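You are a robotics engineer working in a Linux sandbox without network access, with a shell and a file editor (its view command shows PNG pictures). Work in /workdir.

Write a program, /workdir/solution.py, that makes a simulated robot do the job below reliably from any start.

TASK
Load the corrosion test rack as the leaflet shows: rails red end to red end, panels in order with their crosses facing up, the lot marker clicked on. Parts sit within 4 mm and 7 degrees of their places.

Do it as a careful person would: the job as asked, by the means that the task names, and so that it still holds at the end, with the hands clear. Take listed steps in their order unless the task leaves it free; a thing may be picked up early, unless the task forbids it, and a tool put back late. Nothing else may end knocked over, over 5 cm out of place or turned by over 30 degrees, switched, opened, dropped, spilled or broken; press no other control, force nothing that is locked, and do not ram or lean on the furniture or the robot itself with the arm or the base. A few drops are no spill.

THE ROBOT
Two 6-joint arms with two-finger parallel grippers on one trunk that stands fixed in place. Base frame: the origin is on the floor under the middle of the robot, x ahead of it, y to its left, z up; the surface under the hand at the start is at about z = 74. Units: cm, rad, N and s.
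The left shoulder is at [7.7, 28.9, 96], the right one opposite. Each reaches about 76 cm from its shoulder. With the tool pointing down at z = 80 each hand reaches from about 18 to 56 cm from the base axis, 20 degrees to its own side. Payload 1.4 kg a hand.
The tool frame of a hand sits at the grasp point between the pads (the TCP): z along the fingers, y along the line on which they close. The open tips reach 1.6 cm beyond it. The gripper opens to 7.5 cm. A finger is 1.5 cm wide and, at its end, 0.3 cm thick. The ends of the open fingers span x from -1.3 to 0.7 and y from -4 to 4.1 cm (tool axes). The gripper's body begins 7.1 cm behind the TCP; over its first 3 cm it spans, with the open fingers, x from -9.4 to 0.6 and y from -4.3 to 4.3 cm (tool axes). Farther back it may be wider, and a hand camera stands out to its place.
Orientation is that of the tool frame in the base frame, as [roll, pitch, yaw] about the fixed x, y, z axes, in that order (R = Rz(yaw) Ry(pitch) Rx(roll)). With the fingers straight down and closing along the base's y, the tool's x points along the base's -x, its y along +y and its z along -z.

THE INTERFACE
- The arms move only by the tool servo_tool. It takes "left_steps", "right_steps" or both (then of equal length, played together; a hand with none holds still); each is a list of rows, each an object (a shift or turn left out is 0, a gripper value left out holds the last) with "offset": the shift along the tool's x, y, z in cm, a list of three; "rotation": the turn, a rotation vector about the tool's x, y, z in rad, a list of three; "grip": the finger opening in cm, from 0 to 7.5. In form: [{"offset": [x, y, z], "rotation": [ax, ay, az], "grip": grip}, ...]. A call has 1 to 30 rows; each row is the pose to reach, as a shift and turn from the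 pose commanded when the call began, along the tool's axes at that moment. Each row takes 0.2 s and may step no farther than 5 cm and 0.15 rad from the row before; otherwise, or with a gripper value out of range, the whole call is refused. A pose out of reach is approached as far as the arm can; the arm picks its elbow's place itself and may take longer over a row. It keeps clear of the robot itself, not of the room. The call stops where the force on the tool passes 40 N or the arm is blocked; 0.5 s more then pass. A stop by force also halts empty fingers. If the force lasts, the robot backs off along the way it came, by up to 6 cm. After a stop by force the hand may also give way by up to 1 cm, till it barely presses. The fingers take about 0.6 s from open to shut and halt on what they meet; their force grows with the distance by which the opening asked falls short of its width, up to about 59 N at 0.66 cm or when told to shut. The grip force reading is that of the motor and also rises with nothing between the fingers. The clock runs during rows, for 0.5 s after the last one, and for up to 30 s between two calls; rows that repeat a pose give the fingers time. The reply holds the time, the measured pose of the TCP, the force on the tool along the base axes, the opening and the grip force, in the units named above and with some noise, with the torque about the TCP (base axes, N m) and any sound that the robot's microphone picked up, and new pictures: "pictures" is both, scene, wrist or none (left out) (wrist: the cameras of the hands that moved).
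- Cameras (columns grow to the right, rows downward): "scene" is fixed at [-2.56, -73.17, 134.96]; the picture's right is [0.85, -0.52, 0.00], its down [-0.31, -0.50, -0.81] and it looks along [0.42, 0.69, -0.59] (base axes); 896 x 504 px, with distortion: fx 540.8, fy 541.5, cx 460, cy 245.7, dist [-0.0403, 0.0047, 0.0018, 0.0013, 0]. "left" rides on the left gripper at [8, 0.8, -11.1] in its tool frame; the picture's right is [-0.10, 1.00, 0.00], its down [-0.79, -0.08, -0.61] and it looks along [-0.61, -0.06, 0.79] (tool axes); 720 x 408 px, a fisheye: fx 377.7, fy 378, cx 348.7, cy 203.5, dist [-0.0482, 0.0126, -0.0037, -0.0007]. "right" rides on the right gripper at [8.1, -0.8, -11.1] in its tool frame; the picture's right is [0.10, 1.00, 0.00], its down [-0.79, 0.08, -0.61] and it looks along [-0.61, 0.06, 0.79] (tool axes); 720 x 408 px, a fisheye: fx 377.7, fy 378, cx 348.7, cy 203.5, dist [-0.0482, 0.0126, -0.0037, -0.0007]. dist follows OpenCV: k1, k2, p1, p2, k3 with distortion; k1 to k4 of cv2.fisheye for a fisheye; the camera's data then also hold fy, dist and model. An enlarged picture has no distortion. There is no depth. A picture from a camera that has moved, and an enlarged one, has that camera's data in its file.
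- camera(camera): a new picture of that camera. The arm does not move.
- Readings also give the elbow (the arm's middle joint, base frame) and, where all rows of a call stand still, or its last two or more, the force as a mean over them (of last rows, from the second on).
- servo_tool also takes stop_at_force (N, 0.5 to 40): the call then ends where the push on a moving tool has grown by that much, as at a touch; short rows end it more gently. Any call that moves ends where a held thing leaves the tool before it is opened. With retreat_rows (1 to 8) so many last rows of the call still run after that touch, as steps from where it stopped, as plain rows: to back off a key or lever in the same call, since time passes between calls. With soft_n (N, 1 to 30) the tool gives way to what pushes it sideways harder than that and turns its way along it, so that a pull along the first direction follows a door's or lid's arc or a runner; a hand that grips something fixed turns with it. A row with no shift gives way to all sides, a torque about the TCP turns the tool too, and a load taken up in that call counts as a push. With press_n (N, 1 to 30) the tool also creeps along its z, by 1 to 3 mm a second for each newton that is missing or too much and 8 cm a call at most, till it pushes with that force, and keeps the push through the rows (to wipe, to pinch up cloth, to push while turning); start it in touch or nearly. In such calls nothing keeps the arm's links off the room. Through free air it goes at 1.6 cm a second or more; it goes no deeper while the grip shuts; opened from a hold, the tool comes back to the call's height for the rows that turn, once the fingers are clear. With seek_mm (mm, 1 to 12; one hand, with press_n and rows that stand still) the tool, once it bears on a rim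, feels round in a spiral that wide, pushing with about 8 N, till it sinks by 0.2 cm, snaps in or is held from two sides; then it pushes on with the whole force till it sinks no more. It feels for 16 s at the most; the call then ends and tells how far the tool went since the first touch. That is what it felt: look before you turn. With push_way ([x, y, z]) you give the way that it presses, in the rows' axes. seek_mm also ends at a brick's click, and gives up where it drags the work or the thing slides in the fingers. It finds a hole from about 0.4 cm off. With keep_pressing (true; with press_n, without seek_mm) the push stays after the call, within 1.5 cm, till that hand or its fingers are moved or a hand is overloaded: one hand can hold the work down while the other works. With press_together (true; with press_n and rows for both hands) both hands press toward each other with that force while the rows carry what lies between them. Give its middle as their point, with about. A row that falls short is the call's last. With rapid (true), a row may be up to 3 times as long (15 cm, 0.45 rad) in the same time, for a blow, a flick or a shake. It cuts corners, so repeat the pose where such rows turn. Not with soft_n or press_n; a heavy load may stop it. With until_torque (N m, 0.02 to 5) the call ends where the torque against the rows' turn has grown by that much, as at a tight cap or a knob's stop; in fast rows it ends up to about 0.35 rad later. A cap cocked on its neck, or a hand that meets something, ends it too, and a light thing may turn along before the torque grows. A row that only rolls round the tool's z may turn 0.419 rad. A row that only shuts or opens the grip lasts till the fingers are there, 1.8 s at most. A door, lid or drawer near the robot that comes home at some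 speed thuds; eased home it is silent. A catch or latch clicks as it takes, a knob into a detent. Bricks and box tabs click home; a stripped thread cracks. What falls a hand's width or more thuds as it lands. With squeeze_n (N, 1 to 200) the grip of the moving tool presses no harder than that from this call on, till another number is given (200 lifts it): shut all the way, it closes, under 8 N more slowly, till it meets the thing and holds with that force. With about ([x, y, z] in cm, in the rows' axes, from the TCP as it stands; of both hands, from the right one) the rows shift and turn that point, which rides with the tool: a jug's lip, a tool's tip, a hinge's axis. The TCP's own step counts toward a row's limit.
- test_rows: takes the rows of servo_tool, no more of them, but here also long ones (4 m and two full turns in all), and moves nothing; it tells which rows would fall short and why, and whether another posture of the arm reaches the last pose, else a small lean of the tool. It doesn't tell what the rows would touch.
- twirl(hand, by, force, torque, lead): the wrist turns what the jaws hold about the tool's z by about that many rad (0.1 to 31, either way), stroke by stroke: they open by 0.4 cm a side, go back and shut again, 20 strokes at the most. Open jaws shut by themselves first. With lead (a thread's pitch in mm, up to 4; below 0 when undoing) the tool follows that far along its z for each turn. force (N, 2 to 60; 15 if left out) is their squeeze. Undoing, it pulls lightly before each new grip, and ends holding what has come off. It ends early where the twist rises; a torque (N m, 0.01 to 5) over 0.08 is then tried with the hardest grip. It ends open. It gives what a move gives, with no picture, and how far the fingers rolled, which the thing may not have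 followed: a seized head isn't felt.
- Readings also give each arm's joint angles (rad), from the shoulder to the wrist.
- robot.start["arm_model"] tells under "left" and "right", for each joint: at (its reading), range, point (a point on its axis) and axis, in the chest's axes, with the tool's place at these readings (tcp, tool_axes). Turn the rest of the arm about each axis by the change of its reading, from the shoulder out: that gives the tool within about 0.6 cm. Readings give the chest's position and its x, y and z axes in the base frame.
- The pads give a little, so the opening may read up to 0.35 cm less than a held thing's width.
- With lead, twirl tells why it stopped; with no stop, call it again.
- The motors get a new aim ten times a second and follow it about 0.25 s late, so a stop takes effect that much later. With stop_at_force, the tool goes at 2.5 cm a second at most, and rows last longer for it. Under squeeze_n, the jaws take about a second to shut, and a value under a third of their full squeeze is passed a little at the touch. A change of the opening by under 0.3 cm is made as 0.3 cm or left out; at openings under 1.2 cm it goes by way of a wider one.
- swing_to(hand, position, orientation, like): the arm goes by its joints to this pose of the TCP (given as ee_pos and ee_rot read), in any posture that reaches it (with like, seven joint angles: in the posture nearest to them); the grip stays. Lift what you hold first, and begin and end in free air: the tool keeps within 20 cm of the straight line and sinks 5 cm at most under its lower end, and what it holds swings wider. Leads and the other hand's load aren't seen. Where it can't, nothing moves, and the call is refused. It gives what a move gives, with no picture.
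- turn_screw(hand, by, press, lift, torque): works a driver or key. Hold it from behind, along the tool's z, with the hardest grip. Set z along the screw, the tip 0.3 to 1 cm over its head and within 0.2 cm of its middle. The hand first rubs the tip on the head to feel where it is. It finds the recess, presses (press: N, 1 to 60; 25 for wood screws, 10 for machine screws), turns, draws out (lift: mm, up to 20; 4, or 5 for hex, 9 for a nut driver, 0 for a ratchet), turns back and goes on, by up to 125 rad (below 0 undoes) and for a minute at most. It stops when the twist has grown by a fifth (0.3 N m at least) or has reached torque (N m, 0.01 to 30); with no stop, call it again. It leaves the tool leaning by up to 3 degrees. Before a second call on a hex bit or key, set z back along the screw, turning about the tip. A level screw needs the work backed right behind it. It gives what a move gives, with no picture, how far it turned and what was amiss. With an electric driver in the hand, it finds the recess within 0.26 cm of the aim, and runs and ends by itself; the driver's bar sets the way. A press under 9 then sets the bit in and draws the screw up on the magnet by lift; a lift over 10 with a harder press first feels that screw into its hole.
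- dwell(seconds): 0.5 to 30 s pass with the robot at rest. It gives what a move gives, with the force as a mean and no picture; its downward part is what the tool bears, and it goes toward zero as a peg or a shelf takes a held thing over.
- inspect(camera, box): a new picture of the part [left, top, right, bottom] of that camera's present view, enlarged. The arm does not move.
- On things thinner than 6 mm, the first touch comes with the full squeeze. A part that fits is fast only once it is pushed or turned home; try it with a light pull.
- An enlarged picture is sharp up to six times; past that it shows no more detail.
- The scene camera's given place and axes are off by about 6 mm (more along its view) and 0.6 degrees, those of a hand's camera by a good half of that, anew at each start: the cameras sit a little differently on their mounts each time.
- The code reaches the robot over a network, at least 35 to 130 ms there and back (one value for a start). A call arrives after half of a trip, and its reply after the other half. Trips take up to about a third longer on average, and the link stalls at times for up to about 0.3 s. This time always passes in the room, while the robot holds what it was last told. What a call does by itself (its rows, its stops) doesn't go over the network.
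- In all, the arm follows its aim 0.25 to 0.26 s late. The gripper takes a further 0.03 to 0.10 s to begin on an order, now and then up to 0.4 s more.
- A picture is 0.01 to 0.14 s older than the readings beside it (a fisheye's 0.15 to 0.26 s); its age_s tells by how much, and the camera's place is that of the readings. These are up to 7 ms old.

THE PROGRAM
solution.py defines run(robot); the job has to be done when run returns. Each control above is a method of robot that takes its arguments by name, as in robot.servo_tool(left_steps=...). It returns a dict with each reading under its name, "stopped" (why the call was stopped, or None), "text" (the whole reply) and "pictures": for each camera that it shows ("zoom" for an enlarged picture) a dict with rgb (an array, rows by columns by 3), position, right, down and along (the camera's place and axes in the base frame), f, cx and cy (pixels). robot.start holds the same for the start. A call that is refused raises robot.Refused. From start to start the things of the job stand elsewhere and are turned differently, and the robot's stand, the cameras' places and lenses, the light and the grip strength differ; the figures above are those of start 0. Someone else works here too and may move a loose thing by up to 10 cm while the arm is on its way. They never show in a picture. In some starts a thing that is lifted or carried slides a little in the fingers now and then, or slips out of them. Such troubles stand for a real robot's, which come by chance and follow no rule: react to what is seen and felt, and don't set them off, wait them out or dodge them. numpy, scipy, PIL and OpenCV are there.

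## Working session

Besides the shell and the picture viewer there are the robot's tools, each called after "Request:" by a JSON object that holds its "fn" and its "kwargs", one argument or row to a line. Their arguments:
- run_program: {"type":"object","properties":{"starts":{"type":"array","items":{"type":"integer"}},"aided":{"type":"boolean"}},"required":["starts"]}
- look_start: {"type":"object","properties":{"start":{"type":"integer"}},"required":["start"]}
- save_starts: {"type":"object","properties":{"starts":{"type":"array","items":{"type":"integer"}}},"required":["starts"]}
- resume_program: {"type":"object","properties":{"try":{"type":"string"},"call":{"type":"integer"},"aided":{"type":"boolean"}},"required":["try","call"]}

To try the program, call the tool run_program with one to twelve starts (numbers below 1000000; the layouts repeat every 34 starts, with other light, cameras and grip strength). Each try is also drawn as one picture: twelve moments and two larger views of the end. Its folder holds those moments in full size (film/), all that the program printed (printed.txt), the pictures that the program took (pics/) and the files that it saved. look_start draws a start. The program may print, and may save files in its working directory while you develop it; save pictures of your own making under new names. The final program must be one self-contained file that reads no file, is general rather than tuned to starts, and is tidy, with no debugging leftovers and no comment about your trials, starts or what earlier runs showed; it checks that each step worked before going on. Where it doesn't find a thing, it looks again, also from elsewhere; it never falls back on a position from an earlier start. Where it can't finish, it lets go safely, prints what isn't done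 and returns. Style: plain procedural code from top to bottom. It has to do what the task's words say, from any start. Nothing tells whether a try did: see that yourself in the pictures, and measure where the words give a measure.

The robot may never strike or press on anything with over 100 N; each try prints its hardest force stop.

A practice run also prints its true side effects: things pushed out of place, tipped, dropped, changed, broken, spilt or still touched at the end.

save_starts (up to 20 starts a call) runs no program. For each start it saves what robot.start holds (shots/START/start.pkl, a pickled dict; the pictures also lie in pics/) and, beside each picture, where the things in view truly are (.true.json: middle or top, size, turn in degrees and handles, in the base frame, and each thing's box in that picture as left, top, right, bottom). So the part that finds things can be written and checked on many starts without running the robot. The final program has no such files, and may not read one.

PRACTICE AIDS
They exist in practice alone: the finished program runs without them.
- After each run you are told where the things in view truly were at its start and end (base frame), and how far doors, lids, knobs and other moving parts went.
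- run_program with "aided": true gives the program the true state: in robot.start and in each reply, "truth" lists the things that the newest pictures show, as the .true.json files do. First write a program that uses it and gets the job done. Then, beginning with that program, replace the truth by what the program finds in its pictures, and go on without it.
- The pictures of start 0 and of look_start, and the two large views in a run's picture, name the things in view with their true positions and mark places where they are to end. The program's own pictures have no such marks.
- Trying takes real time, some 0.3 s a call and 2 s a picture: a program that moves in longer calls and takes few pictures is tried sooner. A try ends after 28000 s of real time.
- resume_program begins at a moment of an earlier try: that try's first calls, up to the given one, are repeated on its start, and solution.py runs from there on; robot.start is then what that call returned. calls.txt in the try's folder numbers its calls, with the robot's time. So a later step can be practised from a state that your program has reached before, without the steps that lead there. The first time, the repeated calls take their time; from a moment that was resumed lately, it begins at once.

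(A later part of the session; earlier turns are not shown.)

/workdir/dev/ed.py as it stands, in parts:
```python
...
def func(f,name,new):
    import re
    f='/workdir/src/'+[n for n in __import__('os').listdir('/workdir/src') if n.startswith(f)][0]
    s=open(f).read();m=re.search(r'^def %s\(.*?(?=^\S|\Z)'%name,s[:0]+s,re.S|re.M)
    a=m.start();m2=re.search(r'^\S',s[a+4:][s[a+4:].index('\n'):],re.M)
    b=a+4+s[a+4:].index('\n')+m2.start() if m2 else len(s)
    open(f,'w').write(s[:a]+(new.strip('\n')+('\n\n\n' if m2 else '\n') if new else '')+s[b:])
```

```bash
cd /workdir && cat src/60_find.py | grep -v '#DBG'
```

```text
# ---------------------------------------------------------------- finding things

# Colours as the mean and spread of log(R/G), log(B/G) and the log of the brightest channel.
COLOURS = (('wood', 0.07, -0.25, 5.5, 0.045, 0.07, 0.24), ('wood', -0.03, -0.21, 5.56, 0.03, 0.05, 0.025),
           ('pale', 0.08, -0.1, 5.2, 0.032, 0.067, 0.2), ('pale', 0.0, 0.0, 5.3, 0.035, 0.045, 0.3),
           ('dark', 0.06, -0.09, 4.18, 0.054, 0.09, 0.28), ('red', 1.0, -0.02, 5.35, 0.22, 0.1, 0.3),
           ('orange', 0.4, -0.53, 5.35, 0.13, 0.17, 0.22), ('yellow', 0.2, -0.85, 5.34, 0.078, 0.25, 0.2),
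           ('green', -0.28, -0.44, 5.0, 0.14, 0.12, 0.3), ('blue', -0.14, 0.36, 5.3, 0.1, 0.14, 0.35))
HOLDER_SHADE = (0.06, -0.12)
PAINTS = {'wood': ['wood'], 'white': ['pale'], 'grey': ['pale', 'dark'], 'red': ['red'], 'orange': ['orange'],
          'zinc': ['pale'], 'copper': ['orange'], 'black': ['dark'], 'blue': ['blue'], 'yellow': ['yellow'],
          'green': ['green'], 'paper': ['pale'], 'table': ['blue']}
# For each kind: the middle of its telling colour, and the ways it can rest (a turn and the height of its origin).
KEY_POINTS = {'base': (-11, 0, 2.9), 'rail': (-8.6, 0, 2.2), 'panel': (0, 0, 3.75), 'marker': (0, 0, 0)}
RESTS = {'base': [(0 * X, 0)],
         'rail': [(0 * X, 0), (np.pi / 2 * X, 0.4), (-np.pi / 2 * X, 0.4)],
         'panel': [(np.pi / 2 * Y, 0.15), (0 * X, 0)],
         'marker': [(np.pi / 2 * Y, 0.9), (0 * X, 1.3)]}
STRAY = 25  # how far a thing is likely to be from where it was lost


def kind_of(name):
    return 'rail' if name in RAILS else 'panel' if name in PANELS else name


def new_thing(name, pose):
    return dict(name=name, kind=kind_of(name), shape=shape(kind_of(name)), pose=pose, hand=None, seated=False, votes=0.0, sure=False)


def is_seated(name):
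    return name in THINGS and THINGS[name]['seated']


def shades_of(rgb):
    red, green, blue = np.moveaxis(np.log(rgb.astype(np.float32) + 12), -1, 0)
    return np.array([red - green, blue - green, np.maximum(np.maximum(red, green), blue)])


def learn_tint(view):
    """Learns the colour cast of a camera from the holders on the board, where they show well."""
    grid = pixel_grid(view, 2)
    _, _, paint, owner = cast(view['pose'][:3, 3], rays_of(view, grid.reshape(-1, 2)), scene_of(view, [THINGS['board']]))
    holders = cv2.erode(((paint == 'white') & (owner == 0)).reshape(grid.shape[:2]).astype(np.uint8), np.ones((2, 2)))
    shades = shades_of(sample(view['smooth'], grid[holders > 0]))
    shades = shades[:2, shades[2] < 5.55]
    if shades.shape[1] > 25:
        TINTS[view['camera']] = np.clip(np.median(shades, 1) - HOLDER_SHADE, -0.12, 0.12).tolist() + [0]
        view.pop('colours', None)


def colour_numbers(rgb, tint):
    shades = [shade - offset for shade, offset in zip(shades_of(rgb), tint)]
    costs = [sum(((shade - row[1 + k]) / row[4 + k]) ** 2 + 2 * float(np.log(row[4 + k])) for k, shade in enumerate(shades))
             for row in COLOURS]
    return np.argmin(costs, 0).astype(np.uint8)


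def painted(view, paint):
    """Which pixels have the colour of a paint."""
    if 'colours' not in view:
        view['colours'] = in_parts(lambda rows: colour_numbers(rows, TINTS.get(view['camera'], (0, 0, 0))), view['smooth'], 60)
    return np.isin([row[0] for row in COLOURS], PAINTS.get(paint, []))[view['colours']]


def spots_of(thing):
    """Points on a thing's surface, with their normals and paints."""
    def make():
        found, corners = [], thing['shape']['points']
        for origin in 100 * unit(np.array(block(-1, 1, -1.1, 1.1, -1.2, 1.2) + list(np.eye(3)) + list(-np.eye(3)))):
            rays = unit(RANDOM.uniform(corners.min(0), corners.max(0), (24, 3)) - origin)
            depth, normal, paint, owner = cast(origin, rays, [dict(shape=thing['shape'], pose=np.eye(4))])
            found.append([part[owner == 0] for part in (origin + rays * depth[:, None], normal, paint)])
        return [np.concatenate(parts) for parts in zip(*found)]
    points, normals, paints = cached(('spots', thing['kind']), make)
    return points, normals, np.where(paints == 'coat', thing['name'], paints)


def showing(view, thing, points, normals):
    """The pixels of points on a thing, and which of them can be seen."""
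    points, origin = apply(thing['pose'], points), view['pose'][:3, 3]
    pixels, rays = project(view, points), unit(points - origin)
    facing = (normals @ thing['pose'][:3, :3].T * rays).sum(1) < -0.2
    return pixels, facing & inside(view, pixels) & (cast(origin, rays, scene_of(view, [thing]))[0] > norm(points - origin, axis=1) - 0.1)


def paint_share(views, thing):
    """The share of the thing's visible surface that has its colour, and how many points of it show."""
    points, normals, paints = spots_of(thing)
    right = [[]]
    for view in views:
        pixels, seen = showing(view, thing, points, normals)
        right += [sample(painted(view, paint), pixels[seen & (paints == paint)]) for paint in set(paints)]
    right = np.concatenate(right)
    return right.sum() / max(len(right), 1), len(right)


def inset(points):
    """How far points lie within the edge of the board."""
    return ((16, 35) - np.abs(apply(inv(THINGS['board']['pose']), points)[..., :2])).min(-1)


def ground(points):
    """The height of the board or the table under points."""
    return np.where(inset(points) > 0, BOARD_Z, TABLE_Z)


def on_plane(view, pixels, height):
    rays, origin = rays_of(view, pixels), view['pose'][:3, 3]
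    return origin + rays * ((height - origin[2]) / np.minimum(rays[:, 2], -1e-3))[:, None]


def pixel_grid(view, step):
    return np.stack(np.meshgrid(*(np.arange(step // 2, size, step) for size in view['size'])), -1)


def evidence(view, paints):
    """How far off the known things are in each pixel, and for each paint how strongly a pixel speaks for
    a new thing: fully where it has that colour unaccounted for, by half where something known has it too."""
    grid, bodies = pixel_grid(view, 3), scene_of(view)
    depth, _, paint, owner = cast(view['pose'][:3, 3], rays_of(view, grid.reshape(-1, 2)), bodies)
    paint = np.where(paint == 'coat', np.array([body['name'] for body in bodies])[owner], paint)
    local = apply(inv(THINGS['board']['pose']), on_plane(view, grid.reshape(-1, 2), BOARD_Z))
    paint = np.where(owner < 0, np.where((np.abs(local[:, :2]) > (32, 52)).any(1), 'paper', 'table'), paint)

    def enlarged(values):
        return cv2.resize(values.reshape(grid.shape[:2]).astype(np.float32), view['size'].tolist(), interpolation=cv2.INTER_NEAREST)

    maps = {'depth': enlarged(depth)}
    for own in paints:
        alike = [other for other in PAINTS if set(PAINTS[other]) & set(PAINTS[own])] + ['dark', 'paper']
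        maps[own] = painted(view, own) * (1 - 0.5 * cv2.dilate(enlarged(np.isin(paint, alike)), np.ones((3, 3)))).astype(np.float16)
    return maps


def colour_scores(views, evidences, thing, poses):
    """How well each pose of a thing accounts for the colours in the views, for the worst of its paints."""
    points, normals, paints = spots_of(thing)
    places, normals = apply(poses, points), normals @ np.swapaxes(poses[:, :3, :3], 1, 2)
    credit, weight = ({paint: 0 for paint in set(paints)} for _ in range(2))
    for view, maps in zip(views, evidences):
        pixels, rays = project(view, places), places - view['pose'][:3, 3]
        seen = inside(view, pixels) & ((normals * unit(rays)).sum(-1) < -0.1) & (sample(maps['depth'], pixels) > norm(rays, axis=-1) - 1)
        for paint in credit:
            own = paints == paint
            credit[paint] += (seen[:, own] * sample(maps[paint], pixels[:, own])).mean(1, dtype=float)
            weight[paint] += seen[:, own].mean(1)
    return np.prod([(credit[paint] + 0.02) / (weight[paint] + 0.08) for paint in credit], 0) ** (1 / len(credit))


def rail_holders():
    """The poses of a rail that stands in a holder of the board, either way round."""
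    return [THINGS['board']['pose'] @ frame(x * X, turn * Z) for x in RAIL_HOLDERS for turn in (np.pi / 2, -np.pi / 2)]


def key_blobs(view, maps, thing):
    """The middles of the largest patches of a thing's telling colour that nothing else accounts for."""
    paints = spots_of(thing)[2]
    blobs = cv2.morphologyEx((maps['red' if 'red' in paints else paints[0]] > 0.9).astype(np.uint8), cv2.MORPH_OPEN, np.ones((3, 3)))
    _, _, stats, middles = cv2.connectedComponentsWithStats(blobs)
    return middles[np.argsort(-stats[1:, 4])[:5] + 1]


def resting_guesses(views, evidences, thing):
    """Level poses of a thing that would account for those patches, the best first."""
    found = rail_holders() if thing['kind'] == 'rail' else []
    offsets = np.array([(0, 0, 0)] + [(r * np.cos(a), r * np.sin(a), 0) for r in (0.4, 1.0) for a in np.arange(5) * 1.257 + r])
    for view, maps in zip(views, evidences):
        for blob in key_blobs(view, maps, thing):
            for turn, height in RESTS[thing['kind']]:
                poses = frame(turn=np.radians(np.arange(0, 360, 3))[:, None] * Z) @ frame(height * Z, turn)
                keys = apply(poses, [KEY_POINTS[thing['kind']]])[:, 0]
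                for floor in (BOARD_Z, TABLE_Z):
                    anchor = on_plane(view, [blob], floor + keys[0, 2])[0]
                    tries = (frame(anchor - keys + offsets[:, None]) @ poses).reshape(-1, 4, 4)
                    within = inset(apply(tries, [thing['shape']['points'].mean(0)]))[:, 0]
                    tries = tries[within > -0.8 if floor == BOARD_Z else within < 0]
                    if len(tries):
                        tries = tries[np.argsort(-in_parts(lambda part: colour_scores([view], [maps], thing, part), tries))[:60]]
                        found.append(tries[colour_scores(views, evidences, thing, tries).argmax()])
    scores = colour_scores(views, evidences, thing, np.array(found)) if found else []
    return [found[k] for k in np.argsort(scores)[::-1] if scores[k] > 0.4]


def cover_scores(views, evidences, thing, poses, near):
    """How much of those patches each pose of a thing would cover, less what it would cover of other colours."""
    points, normals, paints = (values[::2] for values in spots_of(thing))
    places, normals, scores = apply(poses, points), normals @ np.swapaxes(poses[:, :3, :3], 1, 2), 0
    for view, maps in zip(views, evidences):
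        pixels, rays = project(view, places), places - view['pose'][:3, 3]
        depth = norm(rays, axis=-1)
        areas = np.maximum(-(normals * rays).sum(-1), 0) * norm(near - view['pose'][:3, 3]) ** 2 / depth ** 3
        areas *= inside(view, pixels) & (sample(maps['depth'], pixels) > depth - 0.3)
        for paint in set(paints):
            scores += (areas * (2 * sample(maps[paint], pixels) - 1))[:, paints == paint].sum(1) / np.sqrt((paints == paint).sum() * len(paints))
    return scores - 3 * np.maximum(ground(places) - places[..., 2], 0).mean(1)


def tumbled_guesses(views, evidences, thing, near):
    """Poses, at any tilt and height, in which a thing that has fallen near a place would account for those patches."""
    key, starts = frame(KEY_POINTS[thing['kind']]), []
    for view, maps in zip(views, evidences):
        for blob in key_blobs(view, maps, thing)[:3]:
            anchors = on_plane(view, np.tile(blob, (1500, 1)), TABLE_Z + RANDOM.uniform(0, 3, 1500) ** 2) + RANDOM.normal(size=(1500, 3)) * 0.5
            turns = Rotation.from_euler('xyz', RANDOM.uniform(-np.pi, np.pi, (1500, 3)) * (1, 0.12 if thing['kind'] == 'rail' else 0.5, 1))
            if norm(anchors - near, axis=1).min() < STRAY:
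                starts.append(frame(anchors, turns.as_rotvec()))

    def ranked(tries):
        scores = in_parts(lambda part: cover_scores(views, evidences, thing, part @ inv(key), near), tries)
        return tries[np.argsort(-scores)], scores.max()

    found, swing = [], 0.1 if thing['kind'] == 'rail' else 0.3
    for tries, score in sorted(map(ranked, starts), key=lambda start: -start[1])[:4]:
        for noise in (1, 0.7, 0.5, 0.35, 0.25, 0.15):
            changes = frame(RANDOM.normal(size=(600, 3)) * 0.7 * noise, RANDOM.normal(size=(600, 3)) * (0.3, swing, swing) * noise)
            tries, score = ranked(np.vstack([tries[:5], np.repeat(tries[:20], 30, 0) @ changes]))
        found.append((score, tries[0] @ inv(key)))
    return [pose for score, pose in sorted(found, key=lambda result: -result[0]) if score > 0.05]


def adjust(views, thing, shift, turn, tilt=0.002):
    """Fits a resting thing to views, within a doubt; returns the share of its edges that were found, and how many points showed."""
    group = [thing] + [dict(part, pose=thing['pose'] @ part['seat']) for part in THINGS.values() if part['seated'] and thing['kind'] == 'base']
    doubt = doubt_of(np.array([shift, shift, max(0.03, 3 * tilt)]), np.array([tilt, tilt, turn]))
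    motion, found, counts, _ = fit(views, group, middle_of(thing), doubt)
    thing['pose'] = motion @ thing['pose']
    return found @ counts / max(counts.sum(), 25), counts.sum()


def fit_at_rest(views, thing, may_lean=True):
    """Fits a thing as lying level or, where that matches clearly better, as leaning on something; returns the share of edges."""
    turn = {'marker': 0.3, 'panel': 0.12}.get(thing['kind'], 0.04)
    adjust(views, thing, 0.4, turn)
    for pose in rail_holders() if thing['kind'] == 'rail' else ():
        if apart(pose, thing['pose'])[0] < 1.3 and apart(pose, thing['pose'])[1] < 0.1:
            thing['pose'] = pose
            return adjust(views, thing, 0.05, 0.003)[0]
    edges, leaning = adjust(views, thing, 0.15, turn / 2)[0], dict(thing)
    if may_lean and 0.25 < edges < 0.8:
        adjust(views, leaning, 0.4, turn, 0.15)
        better = adjust(views, leaning, 0.2, turn / 2, 0.06)[0]
        if better > edges + 0.1:
            thing['pose'], edges = leaning['pose'], better
    return edges


def sharpest_first(views, thing):
    """The views that show a thing, beginning with the one that shows most of it."""
    points, normals, _ = spots_of(thing)
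    worth = [showing(view, thing, points, normals)[1].sum() ** 2 * min(view['focal'][0] / norm((view['pose'] - thing['pose'])[:3, 3]), 25)
             for view in views]
    return [views[k] for k in np.argsort(worth)[::-1] if worth[k] > 0]


def worth_of(views, thing, edges, near):
    """How well a fitted thing agrees with the views; nothing where it cannot be so."""
    colours, count = paint_share(views, thing)
    colours *= min(1, count / 40)
    taken = any(norm(middle_of(other) - middle_of(thing)) < 1 for other in THINGS.values() if other['kind'] == thing['kind'])
    points = apply(thing['pose'], thing['shape']['points'])
    sunk = (points[:, 2] < ground(points) - 0.5).mean() > 0.06
    if edges < 0.5 or colours < 0.55 or taken or sunk:
        return 0
    unlikely = thing['kind'] != 'marker' and inset(points).max() < 0 and (near is None or norm(middle_of(thing) - near) > STRAY)
    return edges + colours / 2 - unlikely * (0.2 if near is None else 0.6)


def spot(name, views, least, near=None, hints=()):
    """Searches views for a thing that lies loose, and enters it if it is there. A thing that was lost near a place may also have tumbled."""
    model, tried, best = new_thing(name, None), [], (0, None)
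    evidences = [evidence(view, set(spots_of(model)[2])) for view in views]
    for pose in [*hints, *resting_guesses(views, evidences, model)]:
        if len(tried) < (3 if best[0] > 1.1 else 8) and not any(apart(pose, other)[0] < 0.7 and apart(pose, other)[1] < 0.08 for other in tried):
            tried.append(pose)
            thing = new_thing(name, pose)
            useful = sharpest_first(views, thing)[:3]
            best = max(best, (worth_of(useful, thing, fit_at_rest(useful, thing, not best[1]), near), thing), key=lambda result: result[0])
    for pose in tumbled_guesses(views, evidences, model, near) if near is not None and name != 'base' and best[0] < 1.25 else ():
        thing = new_thing(name, pose)
        useful = sharpest_first(views, thing)[:3]
        edges = [adjust(useful, thing, shift, shift / 4, shift / 4)[0] for shift in (0.4, 0.2)][-1]
        best = max(best, (worth_of(useful, thing, edges, near) - 0.05, thing), key=lambda result: result[0])
    if best[0] > least:
        THINGS[name] = best[1]


def spot_in_holders(views):
    """Enters the panels that stand in the holders of the board or in the slots of the rack."""
    missing = [name for name in PANELS if name not in THINGS]
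    poses = [THINGS['board']['pose'] @ frame((x, y, 0)) for x, y in PANEL_HOLDERS]
    if 'base' in THINGS and all(is_seated(name) for name in RAILS):
        poses += [THINGS['base']['pose'] @ seat_pose(name) @ frame(turn=-SAG * Y) for name in PANELS]
    poses = [pose for pose in poses if all(apart(pose, thing['pose'])[0] > 2 for thing in THINGS.values())]
    if missing and poses:
        shares = np.array([[paint_share(views, new_thing(name, pose)) for pose in poses] for name in missing])
        shares = shares[..., 0] * np.minimum(shares[..., 1] / 30, 1)
        for row, column in zip(*linear_sum_assignment(-shares)):
            thing = new_thing(missing[row], poses[column])
            useful = sharpest_first(views, thing)[:3]
            if shares[row, column] > 0.3 and adjust(useful, dict(thing), 0.15, 0.02, 0.02)[0] > max(0.45, 0.95 - shares[row, column]):
                THINGS[missing[row]] = thing


def line_contrast(view, thing, points, across, normals):
    """How clearly a thin line runs through points on a thing; None if the view cannot tell."""
    pixels, seen = showing(view, thing, points, normals)
    sideways = project(view, apply(thing['pose'], points + across)) - pixels
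    along = unit(project(view, apply(thing['pose'], points + 0.1 * np.cross(across, normals))) - pixels)
    seen &= np.abs(along[:, 0] * sideways[:, 1] - along[:, 1] * sideways[:, 0]) > 1.8
    if seen.sum() < 6:
        return None
    spots = pixels[seen, None] + np.linspace(-1.6, 1.6, 17)[:, None] * sideways[seen, None]
    light = np.log(cv2.remap(view['smooth'], spots.astype(np.float32), None, cv2.INTER_LINEAR).sum(-1) + 30)
    ridge = np.median(light[:, 5:-5] - (light[:, :-10] + light[:, 10:]) / 2, 0)
    return max(-ridge.min(), ridge.max() if thing['kind'] == 'panel' else 0)


def read_marks(views, thing):
    """Turns the model of a panel or of the marker round where its cross or groove says so."""
    if thing['kind'] == 'marker':
        normals = in_plane(np.arange(32) * np.pi / 16, np.full(32, np.pi / 2))
        lines, turns = (0.89 * normals - 0.2 * Z, np.tile(0.16 * Z, (32, 1)), normals), [np.eye(4), frame(turn=np.pi * X)]
    elif thing['kind'] == 'panel':
        arms = np.array([(0, y * t, 1.875 * t) for y in (-1.2, 1.2) for t in np.linspace(-0.9, 0.9, 10)])
        lines = (arms + (0.15, 0, 4.78), 0.3 * unit(np.cross(arms, X)), np.tile(X, (20, 1)))
        turns = [np.eye(4), frame(turn=np.pi * Z), frame(7.5 * Z, np.pi * X), frame(7.5 * Z, np.pi * Y)]
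    else:
        return
    votes = thing['votes'] + np.zeros(len(turns))
    for view in views:
        contrasts = [line_contrast(view, dict(thing, pose=thing['pose'] @ turn), *lines) for turn in turns]
        votes += [0 if contrast is None else np.clip((contrast - 0.04) / 0.03, -1, 2) for contrast in contrasts]
    upright = [0.8 * (thing['kind'] == 'panel') * (thing['pose'] @ turn)[2, 2] for turn in turns]
    best = int(np.argmax(votes + upright))
    thing['pose'], thing['votes'] = thing['pose'] @ turns[best], votes[np.arange(len(turns)) ^ best]
    thing['sure'] = -np.diff(np.sort(votes + upright)[::-1])[0] > 1.3
    if thing['hand']:
        thing['hold'], thing['grasp'] = thing['hold'] @ turns[best], inv(turns[best]) @ thing['grasp']


def align_camera(view, doubt, pivot=None, still=None):
    """Corrects a view's pose by the things that stand still; returns how well they match."""
    still = still or [thing for thing in THINGS.values() if not thing['hand'] and thing['kind'] != 'leaflet']
    for shrink in (1, 9):
        motion, found, counts, _ = fit([view], still, view['pose'][:3, 3] if pivot is None else pivot, doubt / shrink)
        for body in [view] + [body for body in view['robot'] if body['camera'] == view['camera']]:
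            body['pose'] = inv(motion) @ body['pose']
    return found @ counts / max(counts.sum(), 200)


def full_board():
    """The board with the panels in their holders."""
    board = THINGS['board']
    return [board] + [new_thing(name, board['pose'] @ frame((x, y, 0))) for name, (x, y) in zip(PANELS, PANEL_HOLDERS)]


def register(scene):
    """Aligns the scene camera with the board and the panels on it, and returns how well they match.

    Parallel edges can mislead a fit, so the best of many counts."""
    board, best = THINGS['board']['pose'], (0, scene['pose'])
    for _ in range(14):
        trial = dict(scene, pose=about(board[:3, 3], RANDOM.normal(size=6) * (0.4, 0.4, 0, 0, 0, 0.02)) @ best[1])
        best = max(best, (align_camera(trial, doubt_of(0.4, 0.005), still=full_board()), trial['pose']), key=lambda result: result[0])
    THINGS['board']['pose'] = frame((*board[:2, 3], BOARD_Z), turn_of(scene['given'] @ inv(best[1]) @ board) * Z)
    scene['pose'] = THINGS['board']['pose'] @ inv(board) @ best[1]
    return best[0]


def scene_error(scene):
    """How far the scene camera may misjudge a place on the table; from afar that is several cm."""
    sight = scene['given'][:3, 3] - (45, 0, BOARD_Z)
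    return 0.008 * sight @ sight / sight[2]


def anchor(scene, views, least):
    """Shifts the board and the scene camera to where the hands see the board, and tells whether one of them does."""
    spread = scene_error(scene)
    for guess in [0 * X, *RANDOM.normal(size=(15, 3)) * (spread, spread, 0)]:
        errors = []
        for view in views:
            tool = tool_pose(view['camera'])
            trial = dict(view, pose=shifted(view['pose'], guess), robot=[dict(body, pose=shifted(body['pose'], guess)) for body in view['robot']])
            match = align_camera(trial, 1.5 * reading_doubt(view['camera']), tool[:3, 3] + guess, full_board())
            if match > least:
                errors.append((trial['pose'] @ inv(view['pose']) @ tool - tool)[:3, 3] * (1, 1, 0))
        if errors:
            for body in (scene, THINGS['board']):
                body['pose'] = shifted(body['pose'], -sum(errors) / (len(errors) + 0.7 / spread ** 2))
            return True
    return False


def outline_scores(views, maps, face, rim, poses):
    """How well each pose has a face on the colour that the maps show, and the rim around it off that colour."""
    scores = 0
    for view, colour in zip(views, maps):
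        for points, sign in ((face, 1), (rim, -1)):
            pixels = project(view, apply(poses, points))
            scores = scores + sign * (sample(colour, pixels) * inside(view, pixels)).sum(1)
    return scores


def spot_board(views, least):
    """Finds the board: in the scene camera by its wood colour, then by its edges and holders, and last in a hand's camera."""
    face = np.array([(x, y, 0) for x in np.linspace(-14.5, 14.5, 7) for y in np.linspace(-33.5, 33.5, 13)])
    rim = [(x, y, 0) for x in np.linspace(-17.5, 17.5, 9) for y in (-37, 37)]
    rim = np.array(rim + [(x, y, 0) for x in (-18, 18) for y in np.linspace(-35, 35, 15)])
    maps = [cv2.GaussianBlur(painted(view, 'wood') - 0.8 * painted(view, 'table'), (0, 0), blur) * weight
            for view, (blur, weight) in zip(views, [(2, 2)] + 2 * [(8 * scene_error(views[0]), 0.5)])]
    tries = RANDOM.uniform((20, -45, -np.pi / 2), (70, 45, np.pi / 2), (6000, 3))
    for noise in (3, 1.5, 0.7, 0.3, 0.15):
        scores = in_parts(lambda part: outline_scores(views, maps, face, rim, part), frame(tries * (1, 1, 0) + BOARD_Z * Z, tries * Z))
        best = tries[np.argsort(-scores)[:20]]
        tries = np.repeat(best, 40, 0) + RANDOM.normal(size=(800, 3)) * (noise, noise, noise / 30)
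    results = []
    for half_turn in (0, np.pi):
        scene, THINGS['board'] = dict(views[0]), new_thing('board', frame((*best[0, :2], BOARD_Z), (best[0, 2] + half_turn) * Z))
        adjust([scene], THINGS['board'], 1.0, 0.03)
        results.append((register(scene), scene, THINGS['board']))
    for _, views[0], THINGS['board'] in sorted(results, key=lambda result: -result[0]):
        if anchor(views[0], views[1:], least):
            return True
    return False


def spot_leaflet(views):
    """Finds where the leaflet stands, so that the arms keep clear of it, and tells whether it showed well."""
    face = np.array([(0.551 * z, y, z) for z in np.linspace(0.7, 25.8, 8) for y in np.linspace(-20.3, 20.3, 12)])
    rim = np.array([(0.551 * z, y, z) for z in np.linspace(0, 20, 8) for y in (-22, 22)] + [(-1, y, 0) for y in np.linspace(-20, 20, 20)])
    maps = [cv2.GaussianBlur(painted(view, 'paper') - 1.0 * (painted(view, 'table') | painted(view, 'wood')), (0, 0), 2) for view in views]
    tries = RANDOM.uniform((16, -20, -0.35), (32, 20, 0.35), (3000, 3))
    for noise in (1.5, 0.7, 0.3, 0.15):
        poses = THINGS['board']['pose'] @ frame(tries * (1, 1, 0) + (TABLE_Z - BOARD_Z) * Z, tries * Z)
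        best = np.argsort(-in_parts(lambda part: outline_scores(views, maps, face, rim, part), poses))[:20]
        tries = np.repeat(tries[best], 30, 0) + RANDOM.normal(size=(600, 3)) * (noise, noise, noise / 20)
    results = []
    for aside in (0, -3, 3, -6, 6):
        leaflet = new_thing('leaflet', poses[best[0]] @ frame(aside * Y))
        results.append(([adjust(views, leaflet, shift, shift / 25)[0] for shift in (1.2, 0.4)][-1], leaflet))
    match, THINGS['leaflet'] = max(results, key=lambda result: result[0])
    return match > 0.55
```

```bash
cd /workdir && python3 build.py final && python3 - <<'E'
import ast,re,collections
src=open('solution.py').read();t=ast.parse(src)
names=collections.Counter(n.id for n in ast.walk(t) if isinstance(n,ast.Name) and isinstance(n.ctx,ast.Load))
for n in t.body:
    if isinstance(n,ast.FunctionDef) and not names[n.name]:print('unused func',n.name)
    if isinstance(n,ast.Assign):
        for x in ast.walk(n.targets[0]):
            if isinstance(x,ast.Name) and not names[x.id]:print('unused const',x.id)
    if isinstance(n,(ast.Import,ast.ImportFrom)):
        for a in n.names:
            if not names[a.asname or a.name]:print('unused import',a.name)
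    if isinstance(n,ast.FunctionDef):
        loads={x.id for x in ast.walk(n) if isinstance(x,ast.Name) and isinstance(x.ctx,ast.Load)}
        st={x.id for x in ast.walk(n) if isinstance(x,ast.Name) and isinstance(x.ctx,ast.Store)}|{a.arg for a in n.args.args}
        u=st-loads-{'_'}
        if u:print(n.name,'unused local',u)
# default params never passed
calls=collections.defaultdict(list)
for n in ast.walk(t):
    if isinstance(n,ast.Call) and isinstance(n.func,ast.Name):calls[n.func.id].append(n)
for n in t.body:
    if isinstance(n,ast.FunctionDef):
        a=n.args.args;d=n.args.defaults
        for i in range(len(a)-len(d),len(a)):
            if not any(len(c.args)>i or any(isinstance(x,ast.Starred) for x in c.args) or any(k.arg in(a[i].arg,None) for k in c.keywords) for c in calls[n.name]):print(n.name,'default never passed',a[i].arg)
        if n.args.kwarg and not any(c.keywords for c in calls[n.name]):print(n.name,'kwargs unused')
print('max line',max(map(len,src.splitlines())), sum(len(l)>140 for l in src.splitlines()))
E
grep -n "Refused\|print(\|open(" solution.py; grep -n "set_grip" src/40_motion.py -A5 | head -12; cat dev/ed.py
```

```text
2398 lines
key_blobs unused local {'view'}
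unused func run
box_gaps default never passed far
set_grip kwargs unused
max line 147 10
2388:            print('The %s hand is not back at its side: %s.' % (hand, reason))
2396:        print('Stopped: %s. Not done: %s.' % (reason, ', '.join(name for name in ORDER if not is_done(name)) or 'the last check'))
161:def set_grip(hand, opening, rows=2, **options):
162-    steps = [dict(grip=float(np.clip(opening, 0, 7.5)))] * rows
163-    reply = note(STATE['robot'].servo_tool(**{hand + '_steps': steps}, **options))
164-    log('grip', hand, opening, reply['stopped'], 'op', ARMS[hand]['opening'], 'F', ARMS[hand]['force'], reply[hand + '_gripper_force'], reply=reply)  #DBG
165-    return reply
166-
def sub(f,a,b):
    f='/workdir/src/'+[n for n in __import__('os').listdir('/workdir/src') if n.startswith(f)][0]
    s=open(f).read();assert s.count(a)==1,(f,s.count(a),a);open(f,'w').write(s.replace(a,b))
def func(f,name,new):
    import re
    f='/workdir/src/'+[n for n in __import__('os').listdir('/workdir/src') if n.startswith(f)][0]
    s=open(f).read();m=re.search(r'^def %s\(.*?(?=^\S|\Z)'%name,s[:0]+s,re.S|re.M)
    a=m.start();m2=re.search(r'^\S',s[a+4:][s[a+4:].index('\n'):],re.M)
    b=a+4+s[a+4:].index('\n')+m2.start() if m2 else len(s)
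    open(f,'w').write(s[:a]+(new.strip('\n')+('\n\n\n' if m2 else '\n') if new else '')+s[b:])
```

```bash
cd /workdir && cat src/70_plan.py | grep -v '#DBG'
```

```text
# ---------------------------------------------------------------- choosing grasps

HOVER = 5.5  # how far from a grasp or a seat the straight approach begins
TIP = FINGER[0][0]
HANDOVER_COST, REGRASP_COST = 4.0, 3.0


def grasp_rows(kind):
    """Grasps as: the point gripped, the closing line, the approach, how far the tips pass the point, width and cost."""
    def fan(point, closing, first, second, tilts, depth, width, cost):
        return [(point, sign * closing, np.cos(t) * first + np.sin(t) * second, depth, width, cost + 0.6 * t * t * (kind != 'marker'))
                for t in np.radians(tilts) for sign in (1, -1)]

    rows = []
    if kind == 'base':
        for x in (-4, 0, 4):
            for z in (1.3, 1.8, 2.4):
                rows += fan((x, 0, z), Y, -Z, X, (-30, -15, 0, 15, 30), 0.75, 6.55, 0.25 * abs(x) + 1.5 * (z - 1.3))
    if kind == 'rail':
        for x in -8.47 + 2.897 * np.arange(7):
            rows += fan((x, 0, 1.95), Y, -Z, X, range(-45, 46, 15), 0.75, 0.8, 0.008 * x * x)
            for side in (1, -1):
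                for tilt in range(-40, 41, 20):
                    rows += fan((x - 0.3, 0, 1.5), Z, side * Y, X, [tilt], 0.1 - 0.45 * np.tan(np.radians(abs(tilt))), 3.0, 0.5 + 0.015 * x * x)
    if kind == 'panel':
        for y in (-1.3, 0, 1.3):
            rows += fan((0, y, 6.4), X, -Z, Y, range(-60, 61, 15), 0.75, 0.3, 0.15 * abs(y))
            rows += fan((0, y, 1.1), X, Z, Y, (-45, 0, 45), 0.75, 0.3, 0.3)
        rows += fan((0, 0, 6.4), Y, -Z, X, range(-60, 61, 15), 0.75, 5.0, 0.7)
        rows += fan((0, 0, 1.1), Y, Z, X, (-30, -15, 0, 15, 30), 0.75, 5.0, 0.9)
        for side in (1, -1):
            for z in (2, 5.5):
                rows += fan((0, -1.4 * side, z), X, side * Y, Z, (-30, 0, 30), 0.75, 0.3, 0.3)
            rows += fan((0, 0, 3.75), Y, side * X, Z, (0,), 0.05, 5.0, 1.2)
            for z, way in ((6.4, -Z), (1.1, Z)):
                for tilt in (0, 20, 28, 35, 42, 50):
                    rows += fan((0, 0, z), Y, side * X, way, [tilt], 0.05 - 0.6 * np.tan(np.radians(tilt)), 5.0, 1.2)
            rows += fan((0, 0, 6.85), Y, side * X, -Z, (21, 22.5, 24), 0.3, 5.0, 1.5)
            for askew in frame(turn=np.outer((-0.11, 0.11), Z))[:, :3, :3]:
                rows += fan((0, 0, 6.85), askew @ Y, side * askew @ X, -Z, (22, 24), 0.45, 5.0, 6)
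    if kind == 'marker':
        for depth in (0.35, 0.65):
            rows += fan((0, 0, 0.15), Y, -Z, X, [0, 15, 30, 38, 46, 54, 62, 75, 90, 105, 120, 130, 140, 150], depth, 1.8, 0.65 - depth)
        rows += fan((0, 0, 0), Z, X, Y, (-48, -40, -30, -15, 0, 15, 30, 40, 48), 0.3, 2.6, 0.5)
    return rows


def grasps_of(kind):
    def make():
        rows = grasp_rows(kind)
        poses = [from_axes(closing, way, point + (depth - TIP) * way) for point, closing, way, depth, _, _ in rows]
        return np.array(poses), np.array([row[4] for row in rows]), np.array([row[5] for row in rows])
    return cached(('grasps', kind), make)


def wide_opening(width):
    return min(7.5, width + 1.8)


def release_opening(width):
    return min(7.5, max(width + 0.65, 1.2))


def way_out(pose):
    """The direction in which a thing leaves its place: along its slot, or straight up."""
    return np.where(np.abs(pose[..., 2:3, 2]) > 0.7, pose[..., :3, 2] * np.sign(pose[..., 2:3, 2]), Z)


def way_off(pose, tool):
    """The direction in which open fingers come off a thing: its way out, as far as that runs between them."""
    across = (way_out(pose) * tool[..., :3, 1]).sum(-1, keepdims=True)
    return unit(way_out(pose) - across * tool[..., :3, 1] - np.abs(across) * tool[..., :3, 2])


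def reach_costs(hand, name, poses, grasps, widths, opening, tight=False):
    """For each pose of a thing and each grasp, the cost of the straight approach; infinite where it is not possible.

    A tight approach may use the whole reach, and half of the margin round the gripper's body."""
    tools = poses[:, None] @ grasps
    path = shifted(tools[:, :, None], way_off(poses[:, None], tools)[:, :, None] * np.array([[0], [2.5], [HOVER]]))
    joints, room = solve(hand, path)
    room, gaps, boxes = room.min(-1), np.full(room.shape[:2], -1.0), obstacles([name])
    near = (room > -0.06) & (path[:, :, 0, 2, 2] < 0)
    room[~near] = -1
    if near.any():
        room[near] = solve(hand, reading_for(hand, path[near]))[1].min(-1)
    for width in set(widths):
        some = (room > (0 if tight else 0.035)) & (widths == width)
        if some.any():
            balls = np.vstack([hand_balls(opening(width))] + ([jaw_balls()] if width > 4 else []))
            balls[balls[:, 3] > 1.5, 3] -= 0.45 * tight
            gaps[some] = in_parts(lambda part: arm_gaps(hand, part, balls, boxes).min(-1), joints[some])
    return np.where(gaps > 0.02, 0.07 / np.maximum(room, 0.01) + 0.05 / (np.maximum(gaps, 0) + 0.08), np.inf)


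def in_hand_view(points):
    """Whether points, given in the tool frame, show in the hand's camera beside the shut fingers."""
    angle = np.arctan2(8 - points[..., 0], points[..., 2] + 11.1)
    return (angle > 0.17) & ((angle < 0.5) | (np.abs(points[..., 1]) > 2))


def blind_costs(kind, grasps):
    """What it costs that a grasp hides from the camera the corners that go in first, and what lies below them."""
    corners = {'rail': [(-10, 0, 0), (10, 0, 0)], 'panel': [(0, -2.5, 0), (0, 2.5, 0), (0, 0, 0)]}.get(kind)
    return sum(0.75 * ~in_hand_view(apply(inv(grasps), corners - below * Z)).any(1) for below in (0, 3)) if corners else 0


def pick_leans(thing):
    """Ways in which a resting thing may give as the fingers shut on it, each with its cost."""
    upright, leans = abs(thing['pose'][2, 2]) > 0.7, np.array([[0], [-0.1], [0.1], [-0.2], [0.2]])
    if thing['kind'] == 'rail':
        return frame(turn=leans * X) if upright else frame(1.5 * Z, leans / 2 * X) @ frame(-1.5 * Z), 7 * np.abs(leans[:, 0])
    if thing['kind'] == 'marker' and upright:
        return frame(turn=np.arange(8)[:, None] * np.pi / 4 * Z), np.zeros(8)
    if thing['kind'] == 'marker':
        leans = np.array([[0], [-0.2], [0.2], [-0.4], [0.4], [-0.65], [0.65]])
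        return frame(turn=leans * X), 25 * leans[:, 0] ** 2
    return np.eye(4)[None], np.zeros(1)


def standing_boxes(name, height):
    """The obstacles to a thing that rise above a height."""
    return [(pose, half) for pose, half in obstacles([name]) if pose[2, 3] + half[2] > height]


def clear_on_board(name, poses, gap):
    """Which poses of a thing lie well on the board and clear of all that stands on it."""
    kind = kind_of(name)
    balls = part_balls(kind, np.eye(4))
    feet = [(x, y, 0) for x in (-11.43, 11.43) for y in (-2.42, 2.42)] if kind == 'base' else balls[:, :3]
    standing = standing_boxes(name, BOARD_Z + 0.3)
    return (inset(apply(poses, feet)) > gap).all(1) & (box_gaps(apply(poses, balls[:, :3]), balls[:, 3], standing) > gap)


def free_rests(name, count):
    """Poses in which a part can be put down for a new grip: a panel in an empty slot, other parts on the board."""
    if name in PANELS:
        slots = [THINGS['base']['pose'] @ seat_pose(other) for other in PANELS[PANELS.index(name):]]
        others = [THINGS[other]['pose'] for other in PANELS if other != name and other in THINGS]
        return np.array([slot @ frame(turn=turn * Z) for slot in slots for turn in (0, np.pi)
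                         if all(apart(slot, other)[0] > 1.5 for other in others)])
    turn, height = RESTS[kind_of(name)][0]
    tries = RANDOM.uniform((-15, -33, -np.pi), (12, 33, np.pi), (3000, 3))
    poses = THINGS['board']['pose'] @ frame(tries * (1, 1, 0), tries * Z) @ frame(height * Z, turn)
    near = np.minimum(*(norm(poses[:, :2, 3] - arm_axis(hand)[:2], axis=1) for hand in HANDS)) < 50
    return poses[near & clear_on_board(name, poses, 1.2 if name in RAILS else 2.5)][:count]


def seats_of(name):
    """The poses, in the frame of the base, in which a part is rightly placed."""
    if name in RAILS:
        taken = [(inv(THINGS['base']['pose']) @ THINGS[other]['pose'])[1, 3]
                 for other in RAILS if other != name and is_seated(other)]
        return np.array([seat_pose(name, side) for side in (1, -1) if not any(y * side > 0 for y in taken)])
    return seat_pose(name) @ frame(turn=np.arange(24 if name == 'marker' else 1)[:, None] * np.pi / 12 * Z)


def meeting_poses(kind):
    """Poses in which a part might be handed over."""
    def make():
        places = RANDOM.uniform((26, -14, 90), (46, 14, 104), (2500, 3))
        turns = Rotation.from_quat(RANDOM.normal(size=(2500, 4))).as_rotvec()
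        return frame(places, turns) @ frame(-shape(kind)['points'].mean(0))
    return cached(('meetings', kind), make)


def meeting_room(hand, kind, grasps):
    """For each grasp, the meeting poses that a hand reaches with room to spare."""
    tools = grasps @ frame([[[0, 0, 0]], [-HOVER * Z]])
    return in_parts(lambda poses: solve(hand, poses[:, None, None] @ tools)[1].min(1) > 0.15, meeting_poses(kind), 50).T.astype(np.float32)


def hand_gaps(grasps, widths, holder, holder_width):
    """The gap between the holding hand and another that comes in with each of the grasps."""
    held = hand_balls(release_opening(holder_width))
    gaps = np.zeros(len(grasps))
    for width in set(widths):
        balls = hand_balls(wide_opening(width))
        centres = apply(inv(holder) @ grasps[widths == width], balls[:, :3]).astype(np.float32)
        gaps[widths == width] = ball_gaps((centres, balls[:, 3]), (held[:, :3].astype(np.float32), held[:, 3]))
    return gaps


def handover_costs(giver, kind, holds, hold_widths):
    """For each hold of the giver and each grasp of the other hand, the cost of a handover."""
    grasps, widths, _ = grasps_of(kind)
    taker = cached(('room', kind, OTHER[giver]), lambda: meeting_room(OTHER[giver], kind, grasps))
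    chances = meeting_room(giver, kind, holds) @ taker.T
    gaps = np.array([hand_gaps(grasps, widths, hold, width) for hold, width in zip(holds, hold_widths)])
    return np.where((chances > 0) & (gaps > 0.6), HANDOVER_COST + 6 / (chances + 1) + 1 / np.maximum(gaps, 0.6), np.inf)


def meeting_for(giver, name, grasp, width):
    """The best pose of a held part for handing it to the other hand, over the board if possible, or None."""
    thing, taker = THINGS[name], OTHER[giver]
    hold, poses = inv(thing['hold']), meeting_poses(thing['kind'])

    def ranked(poses, room):
        middles = apply(poses, [thing['shape']['points'].mean(0)])[:, 0]
        return np.argsort(0.012 * np.clip(5 - inset(middles), 0, 15) - np.interp(room, (-1, 0.07, 0.08, 0.2, 1), (-2, -0.3, 0, 0.15, 0.3)))

    for noise in (0.15, 0.08):
        room = np.minimum.reduce([solve(hand, poses @ tool @ frame(-back * Z))[1]
                                  for hand, tool in ((giver, hold), (taker, grasp)) for back in (0, HOVER)])
        best = poses[ranked(poses, room)[:20]]
        poses = moved(np.repeat(best, 15, 0), RANDOM.normal(size=(300, 6)) * noise * [15, 15, 15, 1, 1, 1])
    worth = []
    for pose in best:
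        (own_joints, own_room), (joints, room) = solve(giver, pose @ hold), solve(taker, pose @ grasp @ frame([[0, 0, 0], -HOVER * Z]))
        own, other = arm_balls(giver, own_joints, carried_balls(giver)), arm_balls(taker, joints, hand_balls(wide_opening(width)))
        gap = min(arm_gaps(giver, own_joints, carried_balls(giver), obstacles()),
                  arm_gaps(taker, joints, hand_balls(wide_opening(width)), obstacles()).min(),
                  ball_gaps(other, (own[0][-9:], own[1][-9:])).min(),
                  min(ball_gaps(own, (centres[-9:], other[1][-9:])) for centres in other[0]))
        worth.append(min(own_room, room.min(), 0.1 * (gap - 1.5)))
    return best[ranked(best, worth)[0]] if max(worth) > 0.07 else None


def plan(name, goals, thorough=False):
    """The next step that brings a thing nearer to one of the goal poses, or None.

    Works back from the goal: what each grasp of each hand still costs, with up to three changes of grip."""
    thing = THINGS[name]
    kind, holder = thing['kind'], thing['hand']
    grasps, widths, costs = grasps_of(kind)
    count = len(grasps)
    if not len(goals):
        return None
    if holder:
        grasps, widths, costs = np.concatenate([grasps, [inv(thing['hold'])]]), np.append(widths, thing['width']), np.append(costs, 0)
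    placing = {hand: reach_costs(hand, name, goals, grasps, widths, release_opening) + blind_costs(kind, grasps) for hand in HANDS}
    left = {hand: placing[hand].min(0) for hand in HANDS}
    if holder:
        first = {hand: np.where((np.arange(count + 1) == count) & (hand == holder), 0, np.inf)[None] for hand in HANDS}
        options = [(left[holder][-1], 'place', goals[placing[holder][:, -1].argmin()], None)]
    else:
        leans, lean_costs = pick_leans(thing)
        first = {hand: reach_costs(hand, name, thing['pose'] @ leans, grasps, widths, wide_opening, thorough) + lean_costs[:, None] + costs
                 for hand in HANDS}

    def cheapest():
        return np.inf if thorough else min((first[hand] + left[hand]).min() for hand in HANDS)

    rests, handing = None, None
    for changes in (1, 2, 3):
        if cheapest() < 2 + changes * REGRASP_COST or kind == 'base':
            break
        after = dict(left)
        if rests is None:
            rests = free_rests(name, 60)
            resting = {hand: reach_costs(hand, name, rests, grasps, widths, wide_opening) for hand in HANDS} if len(rests) else {}
        for hand in resting:
            onward = np.minimum(*((resting[next_hand] + costs + after[next_hand])[:, :count].min(1) for next_hand in HANDS))
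            total = resting[hand] + onward[:, None] + REGRASP_COST + (kind == 'panel') * blind_costs(kind, grasps)
            left[hand] = np.minimum(left[hand], total.min(0))
            if hand == holder:
                options.append((total[:, -1].min(), 'rest', rests[total[:, -1].argmin()], None))
        if kind != 'marker' and cheapest() > 2 + changes * HANDOVER_COST:
            if handing is None:
                handing = {hand: cached(('handing', kind, hand), lambda: handover_costs(hand, kind, grasps[:count], widths[:count]))
                           for hand in HANDS}
                if holder:
                    handing = {hand: np.vstack([handing[hand], handover_costs(hand, kind, grasps[-1:], widths[-1:])]) for hand in HANDS}
            for hand in HANDS:
                total = handing[hand] + (costs + after[OTHER[hand]])[:count]
                left[hand] = np.minimum(left[hand], total.min(1))
                if hand == holder:
                    options += [(total[-1, k], 'hand over', grasps[k], widths[k]) for k in np.argsort(total[-1])[:12 if thorough else 4]]
    if not holder:
        hand = min(HANDS, key=lambda hand: (first[hand] + left[hand]).min())
        total = first[hand] + left[hand] + RANDOM.uniform(0, 0.05 + 0.4 * STATE['setbacks'], first[hand].shape)
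        lean, k = np.unravel_index(total.argmin(), total.shape)
        if np.isfinite(total[lean, k]):
            return dict(do='pick', hand=hand, grasp=grasps[k], lean=leans[lean], width=widths[k], cost=total[lean, k])
    for cost, action, pose, width in sorted(options, key=lambda option: option[0]) if holder else []:
        if np.isfinite(cost) and action != 'hand over':
            return dict(do=action, hand=holder, goal=pose, cost=cost)
        meeting = meeting_for(holder, name, pose, width) if np.isfinite(cost) else None
        if meeting is not None:
            return dict(do=action, hand=holder, goal=meeting, grasp=pose, width=width, cost=cost)
    standing = kind == 'panel' and thing['pose'][2, 2] > 0.9
    return plan(name, goals, True) if (holder or standing) and not thorough else None


def in_the_way(name, goals):
    """The loose part that keeps the hands from another, or None. No part is put aside twice."""
    loose = [other for other in ORDER if other != name and not is_seated(other) and other not in STATE['put aside']]
    for other in sorted(loose, key=lambda other: apart(THINGS[other]['pose'], THINGS[name]['pose'])[0])[:2]:
        thing = THINGS.pop(other)
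        step = plan(name, goals)
        THINGS[other] = thing
        if step:
            STATE['put aside'].append(other)
            return other
    return None


def places_aside(name):
    """Poses in which a part can wait for its turn; for a panel, those farthest along the rack."""
    return free_rests(name, 60)[-2 if name in PANELS else 0:]


def laid_flat(thing, shifts):
    """The poses in which a part would lie on its broad side after each of the shifts."""
    middle, thin = middle_of(thing), {'panel': 0, 'rail': 1, 'marker': 0}[thing['kind']]
    up = thing['pose'][:3, thin] * np.sign(thing['pose'][2, thin] + 1e-9)
    flat = about(middle, np.append(-middle * Z, unit(np.cross(up, Z)) * np.arccos(min(up[2], 1)))) @ thing['pose']
    return shifted(flat, shifts + (ground(middle + shifts) + boxes_of(thing['kind'], flat)[0][1][thin])[:, None] * Z)


def way_to_drag(name):
    """A short, clear shift that takes a lying part to where the fingers can get at it, else one towards the arms, or None."""
    thing = THINGS[name]
    grasps, widths, _ = grasps_of(thing['kind'])
    balls, middle = part_balls(thing['kind'], thing['pose']), middle_of(thing)
    shifts = unit(RANDOM.normal(size=(400, 3)) * (1, 1, 0)) * RANDOM.uniform(1.5, 9, (400, 1))
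    sweep = balls[:, :3] + shifts[:, None, None] * np.linspace(0, 1, 16)[:, None, None]
    gaps = box_gaps(sweep, balls[:, 3], standing_boxes(name, balls[:, 2].min()))
    level_ground = (np.abs(inset(middle + shifts)) > 1.5) & (ground(middle + shifts) <= ground(middle))
    shifts = shifts[(gaps > min(gaps[0, 0] - 0.15, 0.2)).all(1) & level_ground][:80]
    if not len(shifts):
        return None
    poses = laid_flat(thing, shifts)
    costs = np.min([reach_costs(hand, name, poses, grasps, widths, wide_opening) for hand in HANDS], (0, 2))
    costs[box_gaps(apply(poses @ inv(thing['pose']), balls[:, :3]), balls[:, 3], standing_boxes(name, BOARD_Z + 0.3)) < 0.8] = np.inf
    costs = np.minimum(costs + 0.2 * norm(shifts, axis=1), np.min([norm(middle + shifts - arm_axis(hand), axis=1) for hand in HANDS], 0))
    return shifts[(costs + 2 * (ground(middle + shifts) < ground(middle)) + RANDOM.uniform(0, 1, len(shifts))).argmin()]


def fingertips_on(name, points):
    """A hand, and its pose about a point, with which the shut fingertips can bear down on each of the points."""
    turns = frame(turn=np.arange(24)[:, None] * np.pi / 12 * Z)
    slants = np.array([from_axes(Y, np.sin(t) * X - np.cos(t) * Z, 0.3 * np.abs(np.sin(t)) * Z) @ frame(-TIP * Z)
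                       for t in np.radians(np.arange(-45, 46, 15))])
    costs = np.array([sum(reach_costs(hand, name, shifted(turns, point), slants, np.zeros(len(slants)), float) for point in points)
                      for hand in HANDS])
    costs += 4 * slants[:, 0, 2] ** 2 + RANDOM.uniform(0, 0.02 + 0.2 * STATE['setbacks'], costs.shape)
    if not np.isfinite(costs.min()):
        lose(name, 'no hand can press on the %s')
    side, turn, slant = np.unravel_index(costs.argmin(), costs.shape)
    return HANDS[side], turns[turn] @ slants[slant]


def level(pose):
    return frame((*pose[:2, 3], BOARD_Z), np.arctan2(pose[1, 0], pose[0, 0]) * Z)


def steady_poses():
    """The nearest poses in which the base stands with all its feet on the board."""
    changes = RANDOM.uniform(-1, 1, (4000, 6)) * RANDOM.uniform(0, 1, (4000, 1)) * (10, 10, 0, 0, 0, 0.4)
    changes = changes[np.argsort(norm(changes * (1, 1, 1, 1, 1, 8), axis=1))]
    poses = moved(np.tile(level(THINGS['base']['pose']), (4000, 1, 1)), changes)
    return poses[clear_on_board('base', poses, 0.5)][:5]


def base_is_steady():
    feet = apply(THINGS['base']['pose'], [(x, y, 0) for x in (-11.5, 11.5) for y in (-2.5, 2.5)])
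    return (np.abs(feet[:, 2] - ground(feet)) < 0.3).all() and THINGS['base']['pose'][2, 2] > 0.999


def vantages(hand, target, facing):
    """Tool poses from which the hand's camera has a clear view of a point, best along a given normal."""
    ways = unit(RANDOM.normal(size=(3000, 3)) * (1, 1, 0.4) + 1.2 * Z)
    distances = RANDOM.uniform(20, 45, 3000)
    sideways = unit(np.cross(ways, RANDOM.normal(size=(3000, 3))))
    cameras = frame(target + ways * distances[:, None])
    cameras[:, :3, :3] = np.stack([sideways, np.cross(sideways, ways), -ways], -1)
    tools = cameras @ frame(turn=-0.25 * X) @ inv(ARMS[hand]['mount'])
    joints, room = solve(hand, tools)
    costs = distances / 15 + 1.5 * (1 - np.abs(ways @ facing)) + 0.2 * np.abs(joints[:, 5]) + RANDOM.uniform(0, 0.3, 3000)
    fair = np.nonzero((room > 0.12) & (tools[:, 2, 3] > 88))[0]
    fair = fair[np.argsort(costs[fair])[:150]]
    if len(fair):
        bodies = list(THINGS.values()) + [body for body in robot_bodies() if body['camera'] != hand]
        fair = fair[(free_space(hand, joints[fair]) > 2.5) & (cast(target, ways[fair], bodies)[0] > distances[fair])]
    return tools[fair]
```

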